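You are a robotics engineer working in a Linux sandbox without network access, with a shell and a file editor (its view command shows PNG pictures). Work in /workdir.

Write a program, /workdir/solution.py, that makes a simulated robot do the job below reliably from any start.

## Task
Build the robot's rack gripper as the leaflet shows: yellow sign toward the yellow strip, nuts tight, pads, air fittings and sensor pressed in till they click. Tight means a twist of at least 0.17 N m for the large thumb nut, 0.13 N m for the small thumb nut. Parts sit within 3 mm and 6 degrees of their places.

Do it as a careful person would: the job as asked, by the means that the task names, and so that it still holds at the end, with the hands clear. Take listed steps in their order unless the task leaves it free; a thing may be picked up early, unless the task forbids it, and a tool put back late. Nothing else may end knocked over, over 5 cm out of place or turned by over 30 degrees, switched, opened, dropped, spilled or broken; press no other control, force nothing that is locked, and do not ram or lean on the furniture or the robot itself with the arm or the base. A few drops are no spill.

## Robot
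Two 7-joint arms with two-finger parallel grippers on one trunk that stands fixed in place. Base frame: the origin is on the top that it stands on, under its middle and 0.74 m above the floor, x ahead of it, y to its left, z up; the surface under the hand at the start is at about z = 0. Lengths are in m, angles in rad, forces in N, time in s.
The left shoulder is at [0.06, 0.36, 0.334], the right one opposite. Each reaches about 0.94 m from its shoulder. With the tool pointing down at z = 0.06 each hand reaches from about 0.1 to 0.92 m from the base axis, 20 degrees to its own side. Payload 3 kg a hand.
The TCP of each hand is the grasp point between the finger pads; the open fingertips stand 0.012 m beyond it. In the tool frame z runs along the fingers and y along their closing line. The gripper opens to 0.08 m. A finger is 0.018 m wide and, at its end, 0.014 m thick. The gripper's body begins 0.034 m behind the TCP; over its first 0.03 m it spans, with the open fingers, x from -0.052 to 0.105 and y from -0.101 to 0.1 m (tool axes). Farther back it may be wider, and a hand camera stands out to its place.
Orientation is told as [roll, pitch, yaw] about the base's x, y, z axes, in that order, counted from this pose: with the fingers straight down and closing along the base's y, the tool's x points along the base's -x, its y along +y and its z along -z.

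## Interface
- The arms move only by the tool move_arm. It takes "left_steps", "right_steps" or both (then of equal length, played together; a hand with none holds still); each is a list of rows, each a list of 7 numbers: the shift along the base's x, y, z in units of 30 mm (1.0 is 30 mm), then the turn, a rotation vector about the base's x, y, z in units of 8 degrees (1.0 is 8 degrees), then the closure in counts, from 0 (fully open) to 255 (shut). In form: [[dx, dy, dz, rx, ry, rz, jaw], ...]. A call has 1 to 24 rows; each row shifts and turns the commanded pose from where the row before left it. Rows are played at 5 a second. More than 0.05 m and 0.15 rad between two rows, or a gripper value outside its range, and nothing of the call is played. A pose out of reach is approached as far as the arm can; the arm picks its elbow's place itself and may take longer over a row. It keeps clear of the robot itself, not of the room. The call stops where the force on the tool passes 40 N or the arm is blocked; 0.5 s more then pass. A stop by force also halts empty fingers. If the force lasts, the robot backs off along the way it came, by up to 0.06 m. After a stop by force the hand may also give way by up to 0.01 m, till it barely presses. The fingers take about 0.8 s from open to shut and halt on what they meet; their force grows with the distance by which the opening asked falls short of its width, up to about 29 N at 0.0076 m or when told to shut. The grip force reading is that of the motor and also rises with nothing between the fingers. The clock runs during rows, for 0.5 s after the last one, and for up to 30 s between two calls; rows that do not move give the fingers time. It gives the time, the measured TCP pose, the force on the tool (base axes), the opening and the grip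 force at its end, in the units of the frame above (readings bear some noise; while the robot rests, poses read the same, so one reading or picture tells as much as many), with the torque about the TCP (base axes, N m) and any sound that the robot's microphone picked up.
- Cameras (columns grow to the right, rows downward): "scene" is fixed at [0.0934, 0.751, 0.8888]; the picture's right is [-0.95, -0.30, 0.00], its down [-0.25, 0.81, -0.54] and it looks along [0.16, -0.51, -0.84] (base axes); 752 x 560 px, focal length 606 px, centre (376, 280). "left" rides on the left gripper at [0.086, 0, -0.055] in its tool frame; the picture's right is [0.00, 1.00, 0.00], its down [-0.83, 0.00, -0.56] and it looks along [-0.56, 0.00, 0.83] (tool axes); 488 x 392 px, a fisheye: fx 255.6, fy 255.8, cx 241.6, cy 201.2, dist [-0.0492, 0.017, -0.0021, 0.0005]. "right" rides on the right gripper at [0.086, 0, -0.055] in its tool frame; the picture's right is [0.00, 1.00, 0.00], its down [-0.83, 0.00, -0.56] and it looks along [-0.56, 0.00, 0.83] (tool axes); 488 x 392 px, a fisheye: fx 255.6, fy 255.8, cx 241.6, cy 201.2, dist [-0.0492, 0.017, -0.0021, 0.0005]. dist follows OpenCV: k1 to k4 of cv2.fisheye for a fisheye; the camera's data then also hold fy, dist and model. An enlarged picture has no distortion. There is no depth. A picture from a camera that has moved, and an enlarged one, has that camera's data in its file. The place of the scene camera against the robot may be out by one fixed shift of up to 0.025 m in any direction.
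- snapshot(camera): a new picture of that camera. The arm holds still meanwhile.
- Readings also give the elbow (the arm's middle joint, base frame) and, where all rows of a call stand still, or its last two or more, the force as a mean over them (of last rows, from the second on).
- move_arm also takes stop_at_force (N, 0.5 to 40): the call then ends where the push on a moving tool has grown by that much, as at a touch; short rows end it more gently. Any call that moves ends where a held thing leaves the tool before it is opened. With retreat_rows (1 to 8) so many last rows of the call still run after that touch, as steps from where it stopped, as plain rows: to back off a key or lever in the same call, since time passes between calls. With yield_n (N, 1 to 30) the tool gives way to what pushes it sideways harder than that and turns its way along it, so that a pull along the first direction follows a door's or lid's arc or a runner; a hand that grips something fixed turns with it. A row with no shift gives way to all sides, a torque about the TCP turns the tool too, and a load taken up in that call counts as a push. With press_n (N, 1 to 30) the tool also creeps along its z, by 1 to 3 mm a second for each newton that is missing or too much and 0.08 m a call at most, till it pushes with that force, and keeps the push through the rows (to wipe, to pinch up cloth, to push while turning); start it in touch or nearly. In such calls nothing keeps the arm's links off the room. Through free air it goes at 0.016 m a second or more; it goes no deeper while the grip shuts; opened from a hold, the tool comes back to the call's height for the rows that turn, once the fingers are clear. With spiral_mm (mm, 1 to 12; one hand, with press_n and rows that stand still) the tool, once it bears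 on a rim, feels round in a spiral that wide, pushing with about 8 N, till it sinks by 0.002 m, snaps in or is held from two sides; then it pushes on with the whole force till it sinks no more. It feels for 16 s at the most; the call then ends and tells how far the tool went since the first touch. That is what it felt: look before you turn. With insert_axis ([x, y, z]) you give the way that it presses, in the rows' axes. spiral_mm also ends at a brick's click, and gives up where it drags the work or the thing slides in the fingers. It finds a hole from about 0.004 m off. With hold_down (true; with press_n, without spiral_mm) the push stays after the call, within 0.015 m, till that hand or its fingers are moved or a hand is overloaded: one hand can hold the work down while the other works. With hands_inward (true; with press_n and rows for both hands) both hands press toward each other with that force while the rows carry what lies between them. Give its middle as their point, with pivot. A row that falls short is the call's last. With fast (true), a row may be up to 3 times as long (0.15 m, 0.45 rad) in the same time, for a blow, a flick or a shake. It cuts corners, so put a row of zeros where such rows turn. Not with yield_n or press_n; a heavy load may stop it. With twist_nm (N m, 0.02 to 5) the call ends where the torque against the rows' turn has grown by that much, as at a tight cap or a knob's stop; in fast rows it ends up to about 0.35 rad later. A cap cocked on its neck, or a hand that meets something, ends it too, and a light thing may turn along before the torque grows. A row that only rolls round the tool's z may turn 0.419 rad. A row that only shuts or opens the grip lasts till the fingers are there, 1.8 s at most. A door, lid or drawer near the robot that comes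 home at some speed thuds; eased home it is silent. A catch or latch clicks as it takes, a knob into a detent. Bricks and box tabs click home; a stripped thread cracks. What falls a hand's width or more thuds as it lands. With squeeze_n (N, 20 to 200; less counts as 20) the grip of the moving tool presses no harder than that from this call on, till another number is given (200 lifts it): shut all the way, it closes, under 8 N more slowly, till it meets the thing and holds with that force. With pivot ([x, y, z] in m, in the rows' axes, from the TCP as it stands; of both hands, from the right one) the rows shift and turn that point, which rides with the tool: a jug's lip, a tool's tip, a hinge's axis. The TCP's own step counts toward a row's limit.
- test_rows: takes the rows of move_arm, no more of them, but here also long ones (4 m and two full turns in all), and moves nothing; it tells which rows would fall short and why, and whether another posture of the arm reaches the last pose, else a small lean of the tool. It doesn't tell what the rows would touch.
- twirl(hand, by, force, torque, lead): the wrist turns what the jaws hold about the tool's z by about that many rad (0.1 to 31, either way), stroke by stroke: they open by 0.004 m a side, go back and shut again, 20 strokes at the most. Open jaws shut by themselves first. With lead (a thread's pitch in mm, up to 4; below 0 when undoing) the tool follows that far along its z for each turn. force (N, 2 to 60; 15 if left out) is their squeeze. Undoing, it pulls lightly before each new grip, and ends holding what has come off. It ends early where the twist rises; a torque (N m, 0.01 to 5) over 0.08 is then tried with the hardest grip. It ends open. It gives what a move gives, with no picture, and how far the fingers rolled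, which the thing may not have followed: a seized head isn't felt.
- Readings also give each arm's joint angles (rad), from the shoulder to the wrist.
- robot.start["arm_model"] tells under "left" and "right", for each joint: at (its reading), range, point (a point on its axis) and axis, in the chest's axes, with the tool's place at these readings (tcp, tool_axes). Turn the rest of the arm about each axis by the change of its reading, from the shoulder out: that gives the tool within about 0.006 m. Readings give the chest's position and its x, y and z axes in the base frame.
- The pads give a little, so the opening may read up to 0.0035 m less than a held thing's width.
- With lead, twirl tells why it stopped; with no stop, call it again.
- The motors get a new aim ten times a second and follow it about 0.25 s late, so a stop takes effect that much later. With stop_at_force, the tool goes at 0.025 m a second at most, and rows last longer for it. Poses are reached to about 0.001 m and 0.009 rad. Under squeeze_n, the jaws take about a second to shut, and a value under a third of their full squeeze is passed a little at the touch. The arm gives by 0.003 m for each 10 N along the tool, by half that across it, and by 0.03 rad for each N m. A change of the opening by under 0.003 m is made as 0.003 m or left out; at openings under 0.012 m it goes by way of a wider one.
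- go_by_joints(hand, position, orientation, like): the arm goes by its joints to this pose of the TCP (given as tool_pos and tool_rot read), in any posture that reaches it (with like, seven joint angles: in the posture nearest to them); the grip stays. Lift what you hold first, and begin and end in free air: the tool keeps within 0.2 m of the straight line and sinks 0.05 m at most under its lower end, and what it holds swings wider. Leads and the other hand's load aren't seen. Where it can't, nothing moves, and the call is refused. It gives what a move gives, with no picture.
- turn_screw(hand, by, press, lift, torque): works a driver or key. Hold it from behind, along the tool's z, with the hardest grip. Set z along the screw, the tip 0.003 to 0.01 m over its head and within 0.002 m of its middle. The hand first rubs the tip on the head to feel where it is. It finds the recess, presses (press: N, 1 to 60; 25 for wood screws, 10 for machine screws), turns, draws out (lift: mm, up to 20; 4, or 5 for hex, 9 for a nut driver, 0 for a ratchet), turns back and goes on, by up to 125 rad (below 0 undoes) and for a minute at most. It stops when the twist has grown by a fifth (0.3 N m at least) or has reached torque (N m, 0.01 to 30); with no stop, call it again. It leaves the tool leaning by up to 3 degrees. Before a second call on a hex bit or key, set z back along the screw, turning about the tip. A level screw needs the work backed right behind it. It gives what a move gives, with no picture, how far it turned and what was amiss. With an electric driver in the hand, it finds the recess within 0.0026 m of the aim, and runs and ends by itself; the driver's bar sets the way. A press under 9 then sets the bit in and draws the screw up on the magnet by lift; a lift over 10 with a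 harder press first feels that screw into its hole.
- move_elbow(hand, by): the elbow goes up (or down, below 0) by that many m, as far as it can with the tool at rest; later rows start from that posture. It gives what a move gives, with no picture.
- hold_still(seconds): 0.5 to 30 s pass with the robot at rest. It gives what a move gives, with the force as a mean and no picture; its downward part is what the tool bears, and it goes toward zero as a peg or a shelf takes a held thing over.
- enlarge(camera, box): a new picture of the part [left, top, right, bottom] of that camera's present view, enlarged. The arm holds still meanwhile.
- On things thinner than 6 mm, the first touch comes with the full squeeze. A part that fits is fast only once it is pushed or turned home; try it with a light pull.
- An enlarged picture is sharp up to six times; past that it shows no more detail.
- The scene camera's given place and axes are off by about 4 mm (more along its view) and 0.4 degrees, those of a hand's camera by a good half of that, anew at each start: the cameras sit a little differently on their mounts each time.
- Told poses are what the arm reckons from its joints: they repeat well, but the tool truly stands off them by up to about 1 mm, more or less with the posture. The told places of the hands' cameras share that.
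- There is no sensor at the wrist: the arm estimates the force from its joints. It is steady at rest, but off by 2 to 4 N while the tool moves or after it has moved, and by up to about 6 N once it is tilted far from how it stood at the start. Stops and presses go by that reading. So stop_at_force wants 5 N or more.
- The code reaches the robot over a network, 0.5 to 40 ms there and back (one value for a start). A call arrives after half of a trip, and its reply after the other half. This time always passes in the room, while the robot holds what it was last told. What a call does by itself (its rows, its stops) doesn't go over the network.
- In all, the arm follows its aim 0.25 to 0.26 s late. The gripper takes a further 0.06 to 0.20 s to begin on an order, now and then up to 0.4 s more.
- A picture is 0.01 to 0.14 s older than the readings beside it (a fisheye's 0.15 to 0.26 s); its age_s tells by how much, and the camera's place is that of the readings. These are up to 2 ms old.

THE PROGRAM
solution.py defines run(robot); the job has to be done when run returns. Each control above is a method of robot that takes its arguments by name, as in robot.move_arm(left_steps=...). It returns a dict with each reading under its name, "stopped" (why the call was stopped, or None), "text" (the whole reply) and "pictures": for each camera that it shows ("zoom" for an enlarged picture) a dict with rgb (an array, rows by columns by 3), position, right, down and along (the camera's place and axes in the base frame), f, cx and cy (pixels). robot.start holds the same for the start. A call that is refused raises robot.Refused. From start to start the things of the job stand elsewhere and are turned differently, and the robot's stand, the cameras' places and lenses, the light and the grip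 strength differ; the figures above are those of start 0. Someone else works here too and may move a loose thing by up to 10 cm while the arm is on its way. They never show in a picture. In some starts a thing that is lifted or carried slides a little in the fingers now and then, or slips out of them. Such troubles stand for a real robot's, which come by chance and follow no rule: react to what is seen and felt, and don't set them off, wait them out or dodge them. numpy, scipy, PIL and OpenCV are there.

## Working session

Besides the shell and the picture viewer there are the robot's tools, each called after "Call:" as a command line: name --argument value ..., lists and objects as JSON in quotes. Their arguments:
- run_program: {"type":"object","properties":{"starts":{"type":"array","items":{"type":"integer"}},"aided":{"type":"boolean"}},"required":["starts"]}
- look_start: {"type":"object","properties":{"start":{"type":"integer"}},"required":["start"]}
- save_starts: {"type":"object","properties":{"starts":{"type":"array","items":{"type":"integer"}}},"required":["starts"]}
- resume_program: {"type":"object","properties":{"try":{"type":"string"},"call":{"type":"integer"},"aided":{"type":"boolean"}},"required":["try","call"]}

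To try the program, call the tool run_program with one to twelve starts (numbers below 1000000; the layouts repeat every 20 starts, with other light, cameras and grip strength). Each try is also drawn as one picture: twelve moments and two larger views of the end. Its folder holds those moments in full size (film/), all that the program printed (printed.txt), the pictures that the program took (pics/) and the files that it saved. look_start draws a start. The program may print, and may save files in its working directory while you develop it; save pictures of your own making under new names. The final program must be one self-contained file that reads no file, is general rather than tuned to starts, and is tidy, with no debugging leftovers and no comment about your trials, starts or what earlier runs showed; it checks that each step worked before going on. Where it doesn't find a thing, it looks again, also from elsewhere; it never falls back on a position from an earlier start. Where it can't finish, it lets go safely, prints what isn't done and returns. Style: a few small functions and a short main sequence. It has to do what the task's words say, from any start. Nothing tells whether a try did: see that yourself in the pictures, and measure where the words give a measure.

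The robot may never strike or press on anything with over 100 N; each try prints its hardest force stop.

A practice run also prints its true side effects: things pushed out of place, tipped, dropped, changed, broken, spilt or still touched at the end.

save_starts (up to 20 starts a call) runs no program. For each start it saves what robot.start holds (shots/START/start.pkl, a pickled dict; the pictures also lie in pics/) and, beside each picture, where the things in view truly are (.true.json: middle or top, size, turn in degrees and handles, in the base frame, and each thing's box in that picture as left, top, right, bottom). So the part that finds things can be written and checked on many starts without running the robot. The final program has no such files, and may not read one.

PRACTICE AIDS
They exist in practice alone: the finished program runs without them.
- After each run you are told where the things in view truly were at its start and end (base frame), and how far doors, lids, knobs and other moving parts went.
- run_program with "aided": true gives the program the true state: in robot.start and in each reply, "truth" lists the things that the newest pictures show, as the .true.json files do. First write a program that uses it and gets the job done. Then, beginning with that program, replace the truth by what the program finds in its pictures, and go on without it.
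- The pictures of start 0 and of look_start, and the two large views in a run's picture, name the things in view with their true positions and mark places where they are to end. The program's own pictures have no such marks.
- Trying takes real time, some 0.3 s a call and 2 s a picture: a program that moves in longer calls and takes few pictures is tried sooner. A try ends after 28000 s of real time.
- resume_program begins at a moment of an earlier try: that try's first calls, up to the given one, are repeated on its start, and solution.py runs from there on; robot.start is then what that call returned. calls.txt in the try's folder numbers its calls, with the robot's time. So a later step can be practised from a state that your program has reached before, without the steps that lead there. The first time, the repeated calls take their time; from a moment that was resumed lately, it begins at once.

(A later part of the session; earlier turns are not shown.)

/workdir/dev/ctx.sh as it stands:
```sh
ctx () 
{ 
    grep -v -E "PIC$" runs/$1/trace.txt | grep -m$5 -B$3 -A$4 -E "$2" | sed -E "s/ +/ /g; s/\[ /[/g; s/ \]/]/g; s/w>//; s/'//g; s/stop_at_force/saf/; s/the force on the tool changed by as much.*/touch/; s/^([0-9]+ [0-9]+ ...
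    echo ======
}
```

View /workdir/runs/027_start11/film.png

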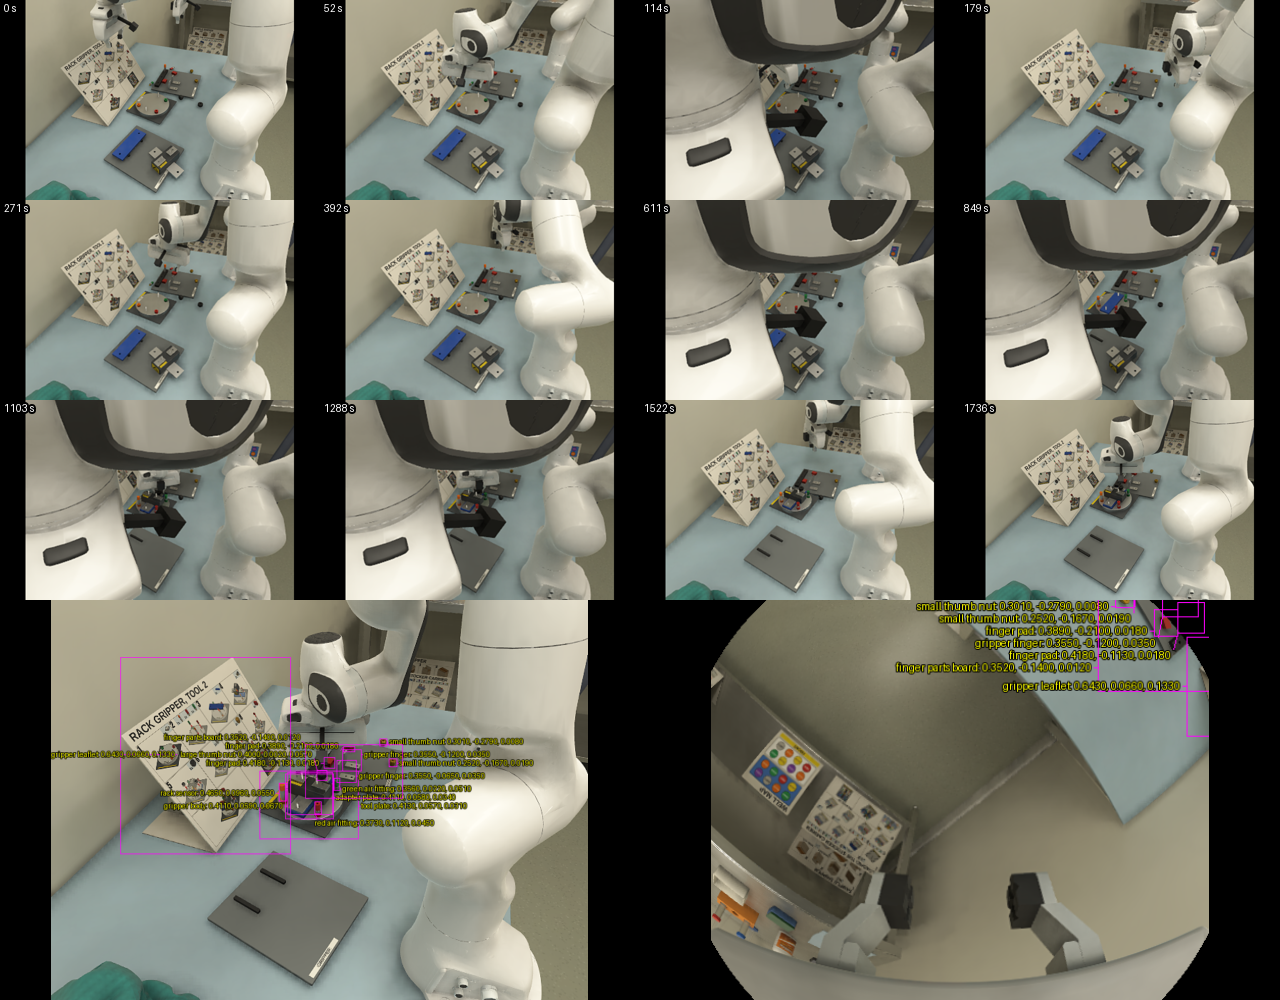

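```bash
cd /workdir; . dev/ctx.sh; sed -n '465,740p' runs/027_start11/trace.txt | grep -v -E "PIC$|TEST|stroke>play|stroke>shut_on|stroke>grip" | sed -E "s/ +/ /g; s/\[ /[/g; s/w>//" | cut -c1-210 | awk '/twist/{printf "%s ", $NF; next}{print}' | head -90
```

```text
 check_place v101 large thumb nut d [0.1 -0.1 -0.3] [-0.1 -0.1 0. ] z 43.8 0.82 true[-0.4 0.9 0.2] tilt0
== stroke_arc cpu 0.4 0.7 right [402.5 34. 56.6] y124 t[0 0] .. [402.5 34. 56.6] y39 t[0 0]
474 960s tighten>reach_for_nut>grip>stay r 1 [402.7 33. 89. ] y96 t[0 1] F [1.5 -0.7 -0.9] Tz -0.1 gap 29.6 
476 962s reach_for_nut>travel>follomove r 7 [402.6 34.6 84.2] y124 t[0 0] F [1.2 -1.8 -0.8] Tz -0.09 gap 29.6 q[0.1 0.5 0.7 2.3 -0.6 0.5 -0.9] 
 check_place v102 large thumb nut d [0.3 0.1 -0.1] [-0. -0.3 0. ] z 43.7 0.91 0.91 0.91 0.91 0.45 0.37 0.39 true[-0.7 0.8 0.3] tilt0
478 965s tighten>reach_for_nut>come_down>move r 10 {'stop_at_force': 12} [402.8 33.7 56.6] y124 t[0 0] F [3.3 -0.6 0.2] Tz -0.08 gap 29.6 
479 966s fasten>tighten>stroke r 1 [402.8 33.7 56.6] y124 t[0 0] F [3.2 -0.6 0.2] Tz -0.07 gap 29.6 
481 968s fasten>tighten>stroke r 4 [401.2 34. 56.6] y39 t[0 0] F [-1.4 -0.3 1.2] Tz -0.06 gap 23.2 
0.05 483 971s fasten>tighten>stroke r 4 [402.3 33.9 56.9] y125 t[0 0] F [2.2 -0.9 -0.7] Tz -0.14 gap 29.2 
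485 973s fasten>tighten>stroke r 4 [400.9 33.5 56.7] y40 t[0 0] F [-1.4 -3. 0.6] Tz -0.17 gap 23.2 
-0.19 487 976s fasten>tighten>stroke r 4 [402.1 34.3 56.5] y125 t[0 0] F [2.1 -0.1 -1.7] Tz -0.16 gap 29.2 
489 978s fasten>tighten>stroke r 4 [402. 34.5 56.3] y39 t[0 0] F [1.5 2.6 0.5] Tz -0.19 gap 23.2 
-0.06 491 981s fasten>tighten>stroke r 4 [402.7 34. 56.4] y125 t[0 0] F [1. -1. -0.8] Tz -0.22 gap 29.2 
493 983s fasten>tighten>stroke r 4 [401.3 34.1 56.3] y39 t[0 0] F [-1.3 -0.7 0.5] Tz -0.07 gap 23.2 
0.02 495 986s fasten>tighten>stroke r 4 [402.5 33.5 56.8] y125 t[0 0] F [2.6 -0.6 -1.5] Tz -0.12 gap 29.2 
497 988s fasten>tighten>stroke r 4 [401.2 34. 56.6] y39 t[0 0] F [-2. -0.7 0.5] Tz -0.24 gap 22.8 
-0.03 499 991s fasten>tighten>stroke r 4 [402.9 34.3 57.1] y125 t[0 0] F [2.2 0.3 -0.6] Tz -0.21 gap 30.0 
501 994s fasten>tighten>stroke r 4 [401.3 34.2 56.4] y39 t[0 0] F [-2.9 -0.7 0.1] Tz -0.18 gap 22.4 
-0.02 503 996s fasten>tighten>stroke r 4 [402.7 33.4 56.8] y125 t[0 0] F [2.4 -2.1 -2. ] Tz -0.04 gap 29.2 
505 999s fasten>tighten>stroke r 4 [401.3 34.1 56.6] y39 t[0 0] F [-1.3 0.1 -0.1] Tz -0.08 gap 21.6 
-0.04 507 1001s fasten>tighten>stroke r 4 [402.6 33.6 56.8] y124 t[0 0] F [1.2 -0.4 -1.4] Tz -0.17 gap 29.6 
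509 1004s fasten>tighten>stroke r 4 [401.7 34.2 56.4] y39 t[0 0] F [-0.3 1. -1. ] Tz -0.05 gap 22.0 
0.12 511 1006s fasten>tighten>stroke r 4 [402.1 34.4 56.8] y125 t[0 0] F [1.7 -0.3 -0.5] Tz 0.03 gap 29.6 
513 1009s fasten>tighten>stroke r 4 [401.3 33.9 56.1] y39 t[0 0] F [-2.8 0.4 0.8] Tz -0.16 gap 22.4 
-0.01 515 1011s fasten>tighten>stroke r 4 [402.9 33.6 56.7] y125 t[0 0] F [1.6 -1.7 -0.7] Tz -0.02 gap 29.2 
517 1014s fasten>tighten>stroke r 4 [401. 33.9 56.6] y39 t[1 0] F [-0.7 -2.8 -1.3] Tz -0.16 gap 22.8 
0.07 519 1016s fasten>tighten>stroke r 4 [402.1 33.5 56.1] y124 t[0 0] F [3.5 -2.2 -0.1] Tz -0.01 gap 29.6 
521 1019s fasten>tighten>stroke r 4 [401.2 34.2 56.8] y39 t[0 0] F [-1.8 2.6 -0.9] Tz -0.14 gap 23.2 
-0.14 523 1022s fasten>tighten>stroke r 4 [402.1 34.1 57.1] y125 t[0 0] F [1.2 -1. 1.5] Tz -0.07 gap 29.2 
525 1024s fasten>tighten>stroke r 4 [401.2 33.9 56.7] y39 t[0 0] F [-1.6 1.3 -1.1] Tz -0.26 gap 23.2 
-0.14 527 1026s fasten>tighten>stroke r 4 [402.6 33.7 57.1] y125 t[0 0] F [1.6 -1.4 -0.8] Tz -0.25 gap 29.2 
529 1029s fasten>tighten>stroke r 4 [400.8 33.8 56.6] y39 t[0 0] F [-2.6 0.5 -0.4] Tz -0.05 gap 23.2 
0.11 531 1032s fasten>tighten>stroke r 4 [402.7 33.5 56.6] y125 t[0 0] F [1.3 0.7 -1.7] Tz -0.02 gap 29.2 
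533 1034s fasten>tighten>stroke r 4 [400.7 33.7 56.4] y39 t[1 0] F [-2.6 -1.4 -0.9] Tz -0.16 gap 23.2 
-0.03 535 1038s fasten>tighten>stroke r 4 [402.2 33.6 56.4] y125 t[0 0] F [3.5 0. -0.7] Tz -0.05 gap 29.2 
537 1040s fasten>tighten>stroke r 4 [401.1 34. 56. ] y39 t[0 0] F [-1.3 0.1 -1.6] Tz -0.03 gap 23.2 
0.00 539 1043s fasten>tighten>stroke r 4 [402.5 33.7 57. ] y124 t[0 0] F [-0.2 -1. -0.6] Tz -0.15 gap 30.0 
541 1045s fasten>tighten>stroke r 4 [400.9 33.7 56.6] y39 t[0 0] F [-1.8 -0.9 -0.6] Tz -0.03 gap 22.4 
0.10 543 1048s fasten>tighten>stroke r 4 [402.1 33.8 56.8] y124 t[0 0] F [2.1 -1.2 -0.4] Tz -0.07 gap 29.2 
545 1050s fasten>tighten>stroke r 4 [401.2 34. 56.4] y38 t[0 0] F [-2.9 2.9 -1.1] Tz -0.05 gap 21.6 
-0.04 547 1054s fasten>tighten>stroke r 4 [402. 33.3 56.5] y125 t[0 0] F [2.7 -0.3 -1.4] Tz 0.01 gap 29.6 
549 1056s fasten>tighten>stroke r 4 [400.7 33.7 56.2] y39 t[0 0] F [-3.4 -1.3 -1.2] Tz -0.07 gap 21.6 
-0.09 551 1059s fasten>tighten>stroke r 4 [402.1 33.6 56.7] y125 t[0 0] F [2.2 -1.9 0.7] Tz 0.04 gap 29.6 
553 1061s fasten>tighten>stroke r 4 [401.6 34.4 56.4] y39 t[0 0] F [-3.2 1.4 0.7] Tz -0.15 gap 22.0 
-0.04 555 1064s fasten>tighten>stroke r 4 [402.5 34.1 56.6] y125 t[0 0] F [2. -0.1 -0.2] Tz -0.12 gap 29.6 
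557 1066s fasten>tighten>stroke r 4 [401.4 34.5 55.9] y39 t[0 0] F [-4.8 3.1 0.1] Tz -0.06 gap 22.0 
0.00 559 1070s fasten>tighten>stroke r 4 [403. 33.9 56.5] y125 t[0 0] F [3.4 -2. -0.1] Tz 0.13 gap 29.6 
561 1072s fasten>tighten>stroke r 4 [401.2 33.8 57.1] y40 t[0 0] F [-1.2 0.6 1. ] Tz 0.0 gap 22.0 
0.05 563 1075s fasten>tighten>stroke r 4 [402.6 33.6 56.4] y125 t[0 0] F [0.8 -1.3 -1.2] Tz -0.1 gap 30.0 
565 1077s fasten>tighten>stroke r 4 [400.6 33.8 55.8] y39 t[0 0] F [-2.8 -1.2 -0.3] Tz -0.15 gap 22.4 
-0.04 567 1080s fasten>tighten>stroke r 4 [402.6 33.9 56.8] y125 t[0 0] F [2.8 -0.8 -0.2] Tz -0.03 gap 29.6 
569 1082s fasten>tighten>stroke r 4 [400.6 33.6 56.5] y39 t[0 0] F [-5.4 -2.5 0.9] Tz 0.0 gap 22.8 
0.02 571 1086s fasten>tighten>stroke r 4 [402.7 33.7 56.8] y124 t[0 0] F [2.6 -1.7 -0.5] Tz -0.11 gap 29.6 
573 1088s fasten>tighten>stroke r 4 [400. 33.4 56.1] y39 t[0 0] F [-4.3 -5.4 0.9] Tz -0.02 gap 23.2 
0.06 575 1092s fasten>tighten>stroke r 4 [402. 33.8 56.6] y125 t[0 0] F [2.9 -0.5 0. ] Tz -0.08 gap 29.2 
577 1094s fasten>tighten>stroke r 4 [400. 33.4 56.2] y39 t[0 0] F [-3.7 -2.4 -1.7] Tz 0.04 gap 23.2 
0.00 579 1096s fasten>tighten>stroke r 4 [402.5 33.3 56.4] y124 t[0 0] F [1.3 -0.3 -1.3] Tz -0.04 gap 29.2 
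581 1099s fasten>tighten>stroke r 4 [401.6 34.4 56.2] y40 t[0 0] F [-3.8 0.2 -1.4] Tz 0.36 gap 22.4 
0.52 583 1102s fasten>tighten>stroke r 4 [402.3 34.1 56.4] y125 t[0 0] F [2. -0.1 -1. ] Tz -0.12 gap 29.2 
585 1104s fasten>tighten>stroke r 4 [400.9 34.4 56.1] y44 t[0 0] F [-3. -0.5 -0.6] Tz -0.03 gap 22.0 
0.11 587 1107s fasten>tighten>stroke r 4 [402.5 33.4 56.4] y124 t[0 0] F [1.8 -1.3 0.2] Tz 0.03 gap 29.6 
589 1109s fasten>tighten>stroke r 4 [401. 34.6 56.2] y49 t[0 0] F [-1.8 0.1 -0.6] Tz -0.21 gap 21.6 
-0.03 591 1112s fasten>tighten>stroke r 4 [402. 33.7 56.7] y125 t[0 0] F [3.6 -1.2 0.1] Tz 0.03 gap 29.6 
593 1114s fasten>tighten>stroke r 4 [400.9 34.5 56. ] y54 t[0 0] F [0.2 0.2 -0.3] Tz 0.07 gap 22.4 
0.03 595 1117s fasten>tighten>stroke r 4 [402.4 33.8 56.7] y124 t[0 0] F [2.1 0.8 0.6] Tz -0.05 gap 29.2 
597 1119s fasten>tighten>stroke r 3 [400.1 33.9 56. ] y59 t[0 0] F [-4.8 0.6 -0.2] Tz -0.15 gap 23.2 
0.05 599 1122s fasten>tighten>stroke r 3 [402.8 33.9 56.8] y124 t[0 0] F [2.5 -0.6 0.5] Tz -0.19 gap 30.0 
601 1124s fasten>tighten>stroke r 3 [400.5 33.8 56.1] y64 t[0 0] F [-1.7 -1.1 0.4] Tz 0.06 gap 23.2 
0.13 603 1126s fasten>tighten>stroke r 3 [402.2 33.6 56.2] y124 t[0 0] F [3.3 -0.2 -2.1] Tz -0.08 gap 29.2 
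605 1128s fasten>tighten>stroke r 3 [400. 34.1 56. ] y70 t[1 0] F [-4.8 -0.7 -0.1] Tz 0.19 gap 23.2 
0.18 607 1131s fasten>tighten>stroke r 3 [402.8 33.5 56.8] y124 t[0 0] F [1.6 -0.9 -0.3] Tz -0.06 gap 29.2 
609 1133s fasten>tighten>stroke r 3 [399.4 33.9 56.1] y74 t[1 0] F [-4.9 -1.1 0.2] Tz 0.26 gap 23.2 
0.20 611 1136s fasten>tighten>stroke r 3 [402. 33.8 56.7] y124 t[0 0] F [1.6 0.6 0. ] Tz -0.21 gap 29.2 
613 1139s fasten>tighten>stroke r 3 [399.5 33.6 56. ] y79 t[0 0] F [-6.9 -1.7 -0.1] Tz 0.3 gap 22.8 
0.33 615 1142s fasten>tighten>stroke r 3 [402.3 33.7 56.3] y123 t[0 0] F [2.2 -1. -1. ] Tz 0.05 gap 29.6 
617 1144s fasten>tighten>stroke r 4 [401.1 34.8 56.1] y39 t[0 0] F [-0.3 2.8 -0.9] Tz 0.17 gap 22.4 
0.17 619 1147s fasten>tighten>stroke r 4 [402.2 33.7 56.8] y124 t[0 0] F [2.4 -1.6 -1.1] Tz 0.03 gap 29.2 
621 1149s fasten>tighten>stroke r 4 [400.5 34.8 56.3] y44 t[0 0] F [-2.4 1. 0.5] Tz 0.12 gap 21.6 
0.12 623 1152s fasten>tighten>stroke r 4 [402.7 33.6 56.5] y124 t[0 0] F [0.7 -0.8 -0.1] Tz 0.08 gap 29.6 
625 1155s fasten>tighten>stroke r 4 [399.9 34.2 55.4] y48 t[0 0] F [-2.4 -0.5 -0.6] Tz -0.05 gap 22.4 
-0.12 627 1158s fasten>tighten>stroke r 4 [402.3 34.4 57. ] y125 t[0 0] F [1.3 -1.9 0.3] Tz -0.02 gap 29.2 
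629 1160s fasten>tighten>stroke r 4 [400. 34.4 56. ] y55 t[0 0] F [-4. -0.9 1.3] Tz 0.17 gap 22.8 
0.01 631 1163s fasten>tighten>stroke r 4 [402.8 33.3 56.5] y124 t[0 0] F [0.8 -2. 0.8] Tz -0.12 gap 29.6 
633 1165s fasten>tighten>stroke r 3 [399.5 34. 56. ] y59 t[0 0] F [-6. -0.9 -0.7] Tz 0.12 gap 23.2 
0.11 635 1168s fasten>tighten>stroke r 3 [402.3 33.8 56.4] y124 t[0 0] F [3. -0.4 -1. ] Tz 0.05 gap 28.8 
637 1170s fasten>tighten>stroke r 3 [399.3 34.2 56.1] y64 t[0 0] F [-6.9 0.8 -0.6] Tz 0.15 gap 23.2 
0.19 639 1173s fasten>tighten>stroke r 3 [402.4 33.6 56.9] y124 t[0 0] F [0.8 -1.9 0.4] Tz -0.01 gap 29.2 
641 1175s fasten>tighten>stroke r 3 [399.2 33.9 56.1] y69 t[1 0] F [-5.6 -2.6 1.8] Tz 0.13 gap 23.2 
0.25 643 1178s fasten>tighten>stroke r 3 [402.6 33.4 56.8] y124 t[0 0] F [1.9 -0.1 -0.2] Tz -0.03 gap 29.6 
645 1180s fasten>tighten>stroke r 3 [399. 34. 56.1] y74 t[0 0] F [-5.2 -2.4 1.1] Tz 0.25 gap 22.8 
```

```bash
cd /workdir; sed -n '672,800p' runs/027_start11/trace.txt | grep -v -E "PIC$|TEST|look_round" | sed -E "s/ +/ /g; s/\[ /[/g; s/w>//" | cut -c1-200 | head -60
```

```text
639 1173s fasten>tighten>stroke r 3 [402.4 33.6 56.9] y124 t[0 0] F [0.8 -1.9 0.4] Tz -0.01 gap 29.2 
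640 1174s stroke>shut_on>grip>stay r 1 [399.7 32.2 56.2] y124 t[1 0] F [-4.4 -6.3 0.7] Tz 0.01 gap 22.4 
641 1175s fasten>tighten>stroke r 3 [399.2 33.9 56.1] y69 t[1 0] F [-5.6 -2.6 1.8] Tz 0.13 gap 23.2 
642 1177s stroke>grip>stay r 1 [399.2 33.9 56. ] y69 t[1 0] F [2.3 -1. 0.4] Tz -0.12 gap 29.2 
== stroke cpu 0.0 twist 0.25
643 1178s fasten>tighten>stroke r 3 [402.6 33.4 56.8] y124 t[0 0] F [1.9 -0.1 -0.2] Tz -0.03 gap 29.6 
644 1179s stroke>shut_on>grip>stay r 1 [399.8 31.9 56.1] y124 t[1 0] F [-2.9 -4.2 -0.4] Tz 0.17 gap 22.4 
645 1180s fasten>tighten>stroke r 3 [399. 34. 56.1] y74 t[0 0] F [-5.2 -2.4 1.1] Tz 0.25 gap 22.8 
646 1182s stroke>grip>stay r 1 [398.9 34. 56.1] y74 t[0 0] F [2. -0.1 1. ] Tz -0.06 gap 30.0 
== stroke cpu 0.0 twist 0.31
 check_place v103 large thumb nut d [0. 0. 0.] [0. 0. 0.] z 43.7 0.32 0.32 0.31 0.34 0.34 0.39 0.41 true[-3.7 -1.2 -5.7] tilt0
#### recover Missing("the large thumb nut isn't where it should be") rss 795 wall 1375
648 1184s recover>free_hands>lift>move l 4 [250.5 679.9 419.9] y45 t[0 0] F [0.5 0.7 -0.1] Tz -0.04 gap 39.2 
649 1185s recover>free_hands>grip>stay l 1 [250.5 679.9 419.9] y45 t[0 0] F [0.5 0.7 -0.2] Tz -0.07 gap 39.2 
650 1187s recover>free_hands>lift>move r 6 [402.1 33.3 84.4] y73 t[0 0] F [1.2 -1.7 0.6] Tz -0.25 gap 30.0 
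651 1188s recover>free_hands>grip>stay r 1 [402.1 33.3 84.3] y73 t[0 0] F [1.1 -1.7 0.5] Tz -0.25 gap 40.0 
== recognise cpu 16.9 large thumb nut [399.6 32.8 46.2] tilt1 true[-0.6 0.2 0.8] tilt0
#### fasten large thumb nut rss 795 wall 1411
== next_move cpu 0.5 large thumb nut right cost 0.03 w24/40 pick [399.5 32.8 52.7] y105 t[-1 0] place [402.4 34.2 53.1] y95 t[0 0]
666 1224s fetch>take>grip>stay r 1 [427.7 70.1 185.5] y-126 t[0 0] F [0.6 0.3 -0.6] Tz -0.02 gap 40.0 
668 1229s take>travel>follomove r 24 [400.5 31.9 82.5] y105 t[0 0] F [2.6 -1.3 -0.6] Tz 0.0 gap 40.0 q[0.6 0.4 0.2 2.3 -0.2 0.5 -0.9] 
 check_place v108 large thumb nut d [-0.2 0.3 0.1] [0.2 -0.2 0.3] z 37.3 0.77 true[-0.4 -0.1 0.8] tilt0
 way [66, 25]
670 1232s fetch>take>come_down>move r 11 {'stop_at_force': 12} [398.9 32.7 52.5] y105 t[-1 0] F [3.2 -0.9 -0.4] Tz 0.05 gap 40.0 
671 1233s take>shut_on>grip>stay r 1 [398.9 32.7 52.6] y105 t[-1 0] F [3.3 -0.9 0.2] Tz 0.0 gap 23.2 
672 1235s fetch>take>lift>move r 6 [397.5 31.4 80.2] y105 t[0 0] F [1.8 2.8 -19.8] Tz -0.12 gap 23.6 
 check_hold v109 large thumb nut d [0.8 -1.2 -1.6] [-8.7 -0.1 -0.4] z 63.4 0.52 0.41 0.37 0.52 0.52 0.42 0.59 true[-1.3 1.6 -1.3] tilt10
675 line_up>travel>follomove move_arm REFUSED the large thumb nut slipped out of the hand {'right_steps': [[0.07308763310796737, 0.039576978926176426, 0.6136121310367536, 0.5589786772703247, -0.038791
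#### recover Missing('the large thumb nut slipped out of the hand') rss 795 wall 1437
676 1238s recover>free_hands>lift>move l 4 [250.6 679.8 419.8] y45 t[0 0] F [0.2 0.7 -0.1] Tz -0.04 gap 39.2 
677 1239s recover>free_hands>grip>stay l 1 [250.6 679.8 419.8] y45 t[0 0] F [0.2 0.7 -0.1] Tz -0.04 gap 39.2 
678 1240s recover>free_hands>lift>move r 6 [402.5 35.1 144.4] y96 t[-3 -9] F [2.9 -0.6 -1. ] Tz 0.03 gap 0.0 
679 1242s recover>free_hands>grip>stay r 1 [402.5 35.1 144.4] y96 t[-3 -9] F [2.9 -0.7 -1. ] Tz 0.03 gap 40.0 
== recognise cpu 19.3 large thumb nut [408.5 23.8 46.2] tilt1 true[-0.5 0.2 0.8] tilt0
#### fasten large thumb nut rss 795 wall 1476
== next_move cpu 0.3 large thumb nut right cost 0.03 w24/40 pick [408.5 23.8 52.7] y119 t[0 0] place [402.4 34.2 53.1] y95 t[0 0]
694 1280s fetch>take>grip>stay r 1 [429.2 71.3 185.6] y-126 t[0 0] F [2.1 0. -1.2] Tz 0.14 gap 40.0 
696 1284s take>travel>follomove r 19 [408.3 23.9 83.2] y119 t[-1 0] F [1.6 0.3 0. ] Tz -0.22 gap 40.0 q[0.8 0.4 0. 2.3 -0. 0.4 -1.2] 
 check_place v114 large thumb nut d [-0.2 0.1 0.1] [-0.1 0.1 0.3] z 37.3 0.86 true[-0.4 0. 0.7] tilt0
 way [83, 28]
698 1287s fetch>take>come_down>move r 11 {'stop_at_force': 12} [408.6 23.6 52.7] y119 t[-1 0] F [1.7 -0.2 0.6] Tz -0.01 gap 40.0 
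699 1288s take>shut_on>grip>stay r 1 [408.2 23.2 52.7] y119 t[0 0] F [-1.7 -2.9 0.8] Tz 0.0 gap 23.2 
700 1290s fetch>take>lift>move r 6 [406.9 22.5 80.8] y119 t[1 0] F [0.4 4.2 -19.8] Tz -0.14 gap 23.6 
 check_hold v115 large thumb nut d [1. -1. -1.6] [-8.3 -0.9 -0.3] z 63.9 0.57 0.41 0.4 0.53 0.6 0.53 0.69 true[-1.6 2. -0.8] tilt11
703 line_up>travel>follomove move_arm REFUSED the large thumb nut slipped out of the hand {'right_steps': [[-0.04180386519635297, 0.09085859020457633, 0.300599356190374, 0.2751393480289991, -0.0374054
#### recover Missing('the large thumb nut slipped out of the hand') rss 795 wall 1501
704 1294s recover>free_hands>lift>move l 4 [250.6 679.7 419.8] y45 t[0 0] F [0.2 0.7 -0.2] Tz -0.05 gap 39.2 
705 1294s recover>free_hands>grip>stay l 1 [250.6 679.7 419.8] y45 t[0 0] F [0.2 0.6 -0.1] Tz -0.04 gap 39.2 
706 1296s recover>free_hands>lift>move r 6 [403.3 33.5 140.5] y99 t[-4 -7] F [2. -2.4 -1.5] Tz 0.06 gap 0.0 
707 1297s recover>free_hands>grip>stay r 1 [403.3 33.5 140.4] y99 t[-4 -7] F [1.9 -2.3 -1.6] Tz 0.05 gap 40.0 
== recognise cpu 16.1 large thumb nut [409.2 14. 46.5] tilt1 true[-0.2 1. 0.5] tilt0
#### fasten large thumb nut rss 795 wall 1535
== next_move cpu 0.2 large thumb nut right cost 0.01 w24/40 pick [409.2 14. 53. ] y-52 t[0 -1] place [402.4 34.2 53.1] y95 t[0 0]
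722 1332s fetch>take>grip>stay r 1 [431. 70.4 186.6] y-126 t[0 0] F [3.3 -0.7 1. ] Tz -0.07 gap 40.0 
724 1338s take>travel>follomove r 24 [418.8 36.4 140. ] y62 t[0 0] F [2.3 -1.4 -0.1] Tz 0.14 gap 40.0 q[1.2 0.3 -0.4 2.3 0.2 0.6 -0.4] 
725 1342s take>travel>follomove r 20 [408.6 13.7 83.4] y-53 t[0 0] F [2.3 -0.4 1.1] Tz -0.01 gap 40.0 q[1.5 0.4 -0.6 2.3 0.5 0.5 1.4] 
 check_place v120 large thumb nut d [-0.3 0.4 -0.1] [0.5 0.3 0.2] z 37.4 0.83 true[0. 0.6 0.6] tilt0
 way [78, 27]
727 1345s fetch>take>come_down>move r 11 {'stop_at_force': 12} [408.6 15. 52.4] y-52 t[0 0] F [1.9 0.7 1.4] Tz 0.04 gap 40.0 
728 1346s take>come_down>settle>move r 4 [408.7 14.2 53.5] y-52 t[0 0] F [1.3 0.1 0.8] Tz 0.04 gap 40.0 
```

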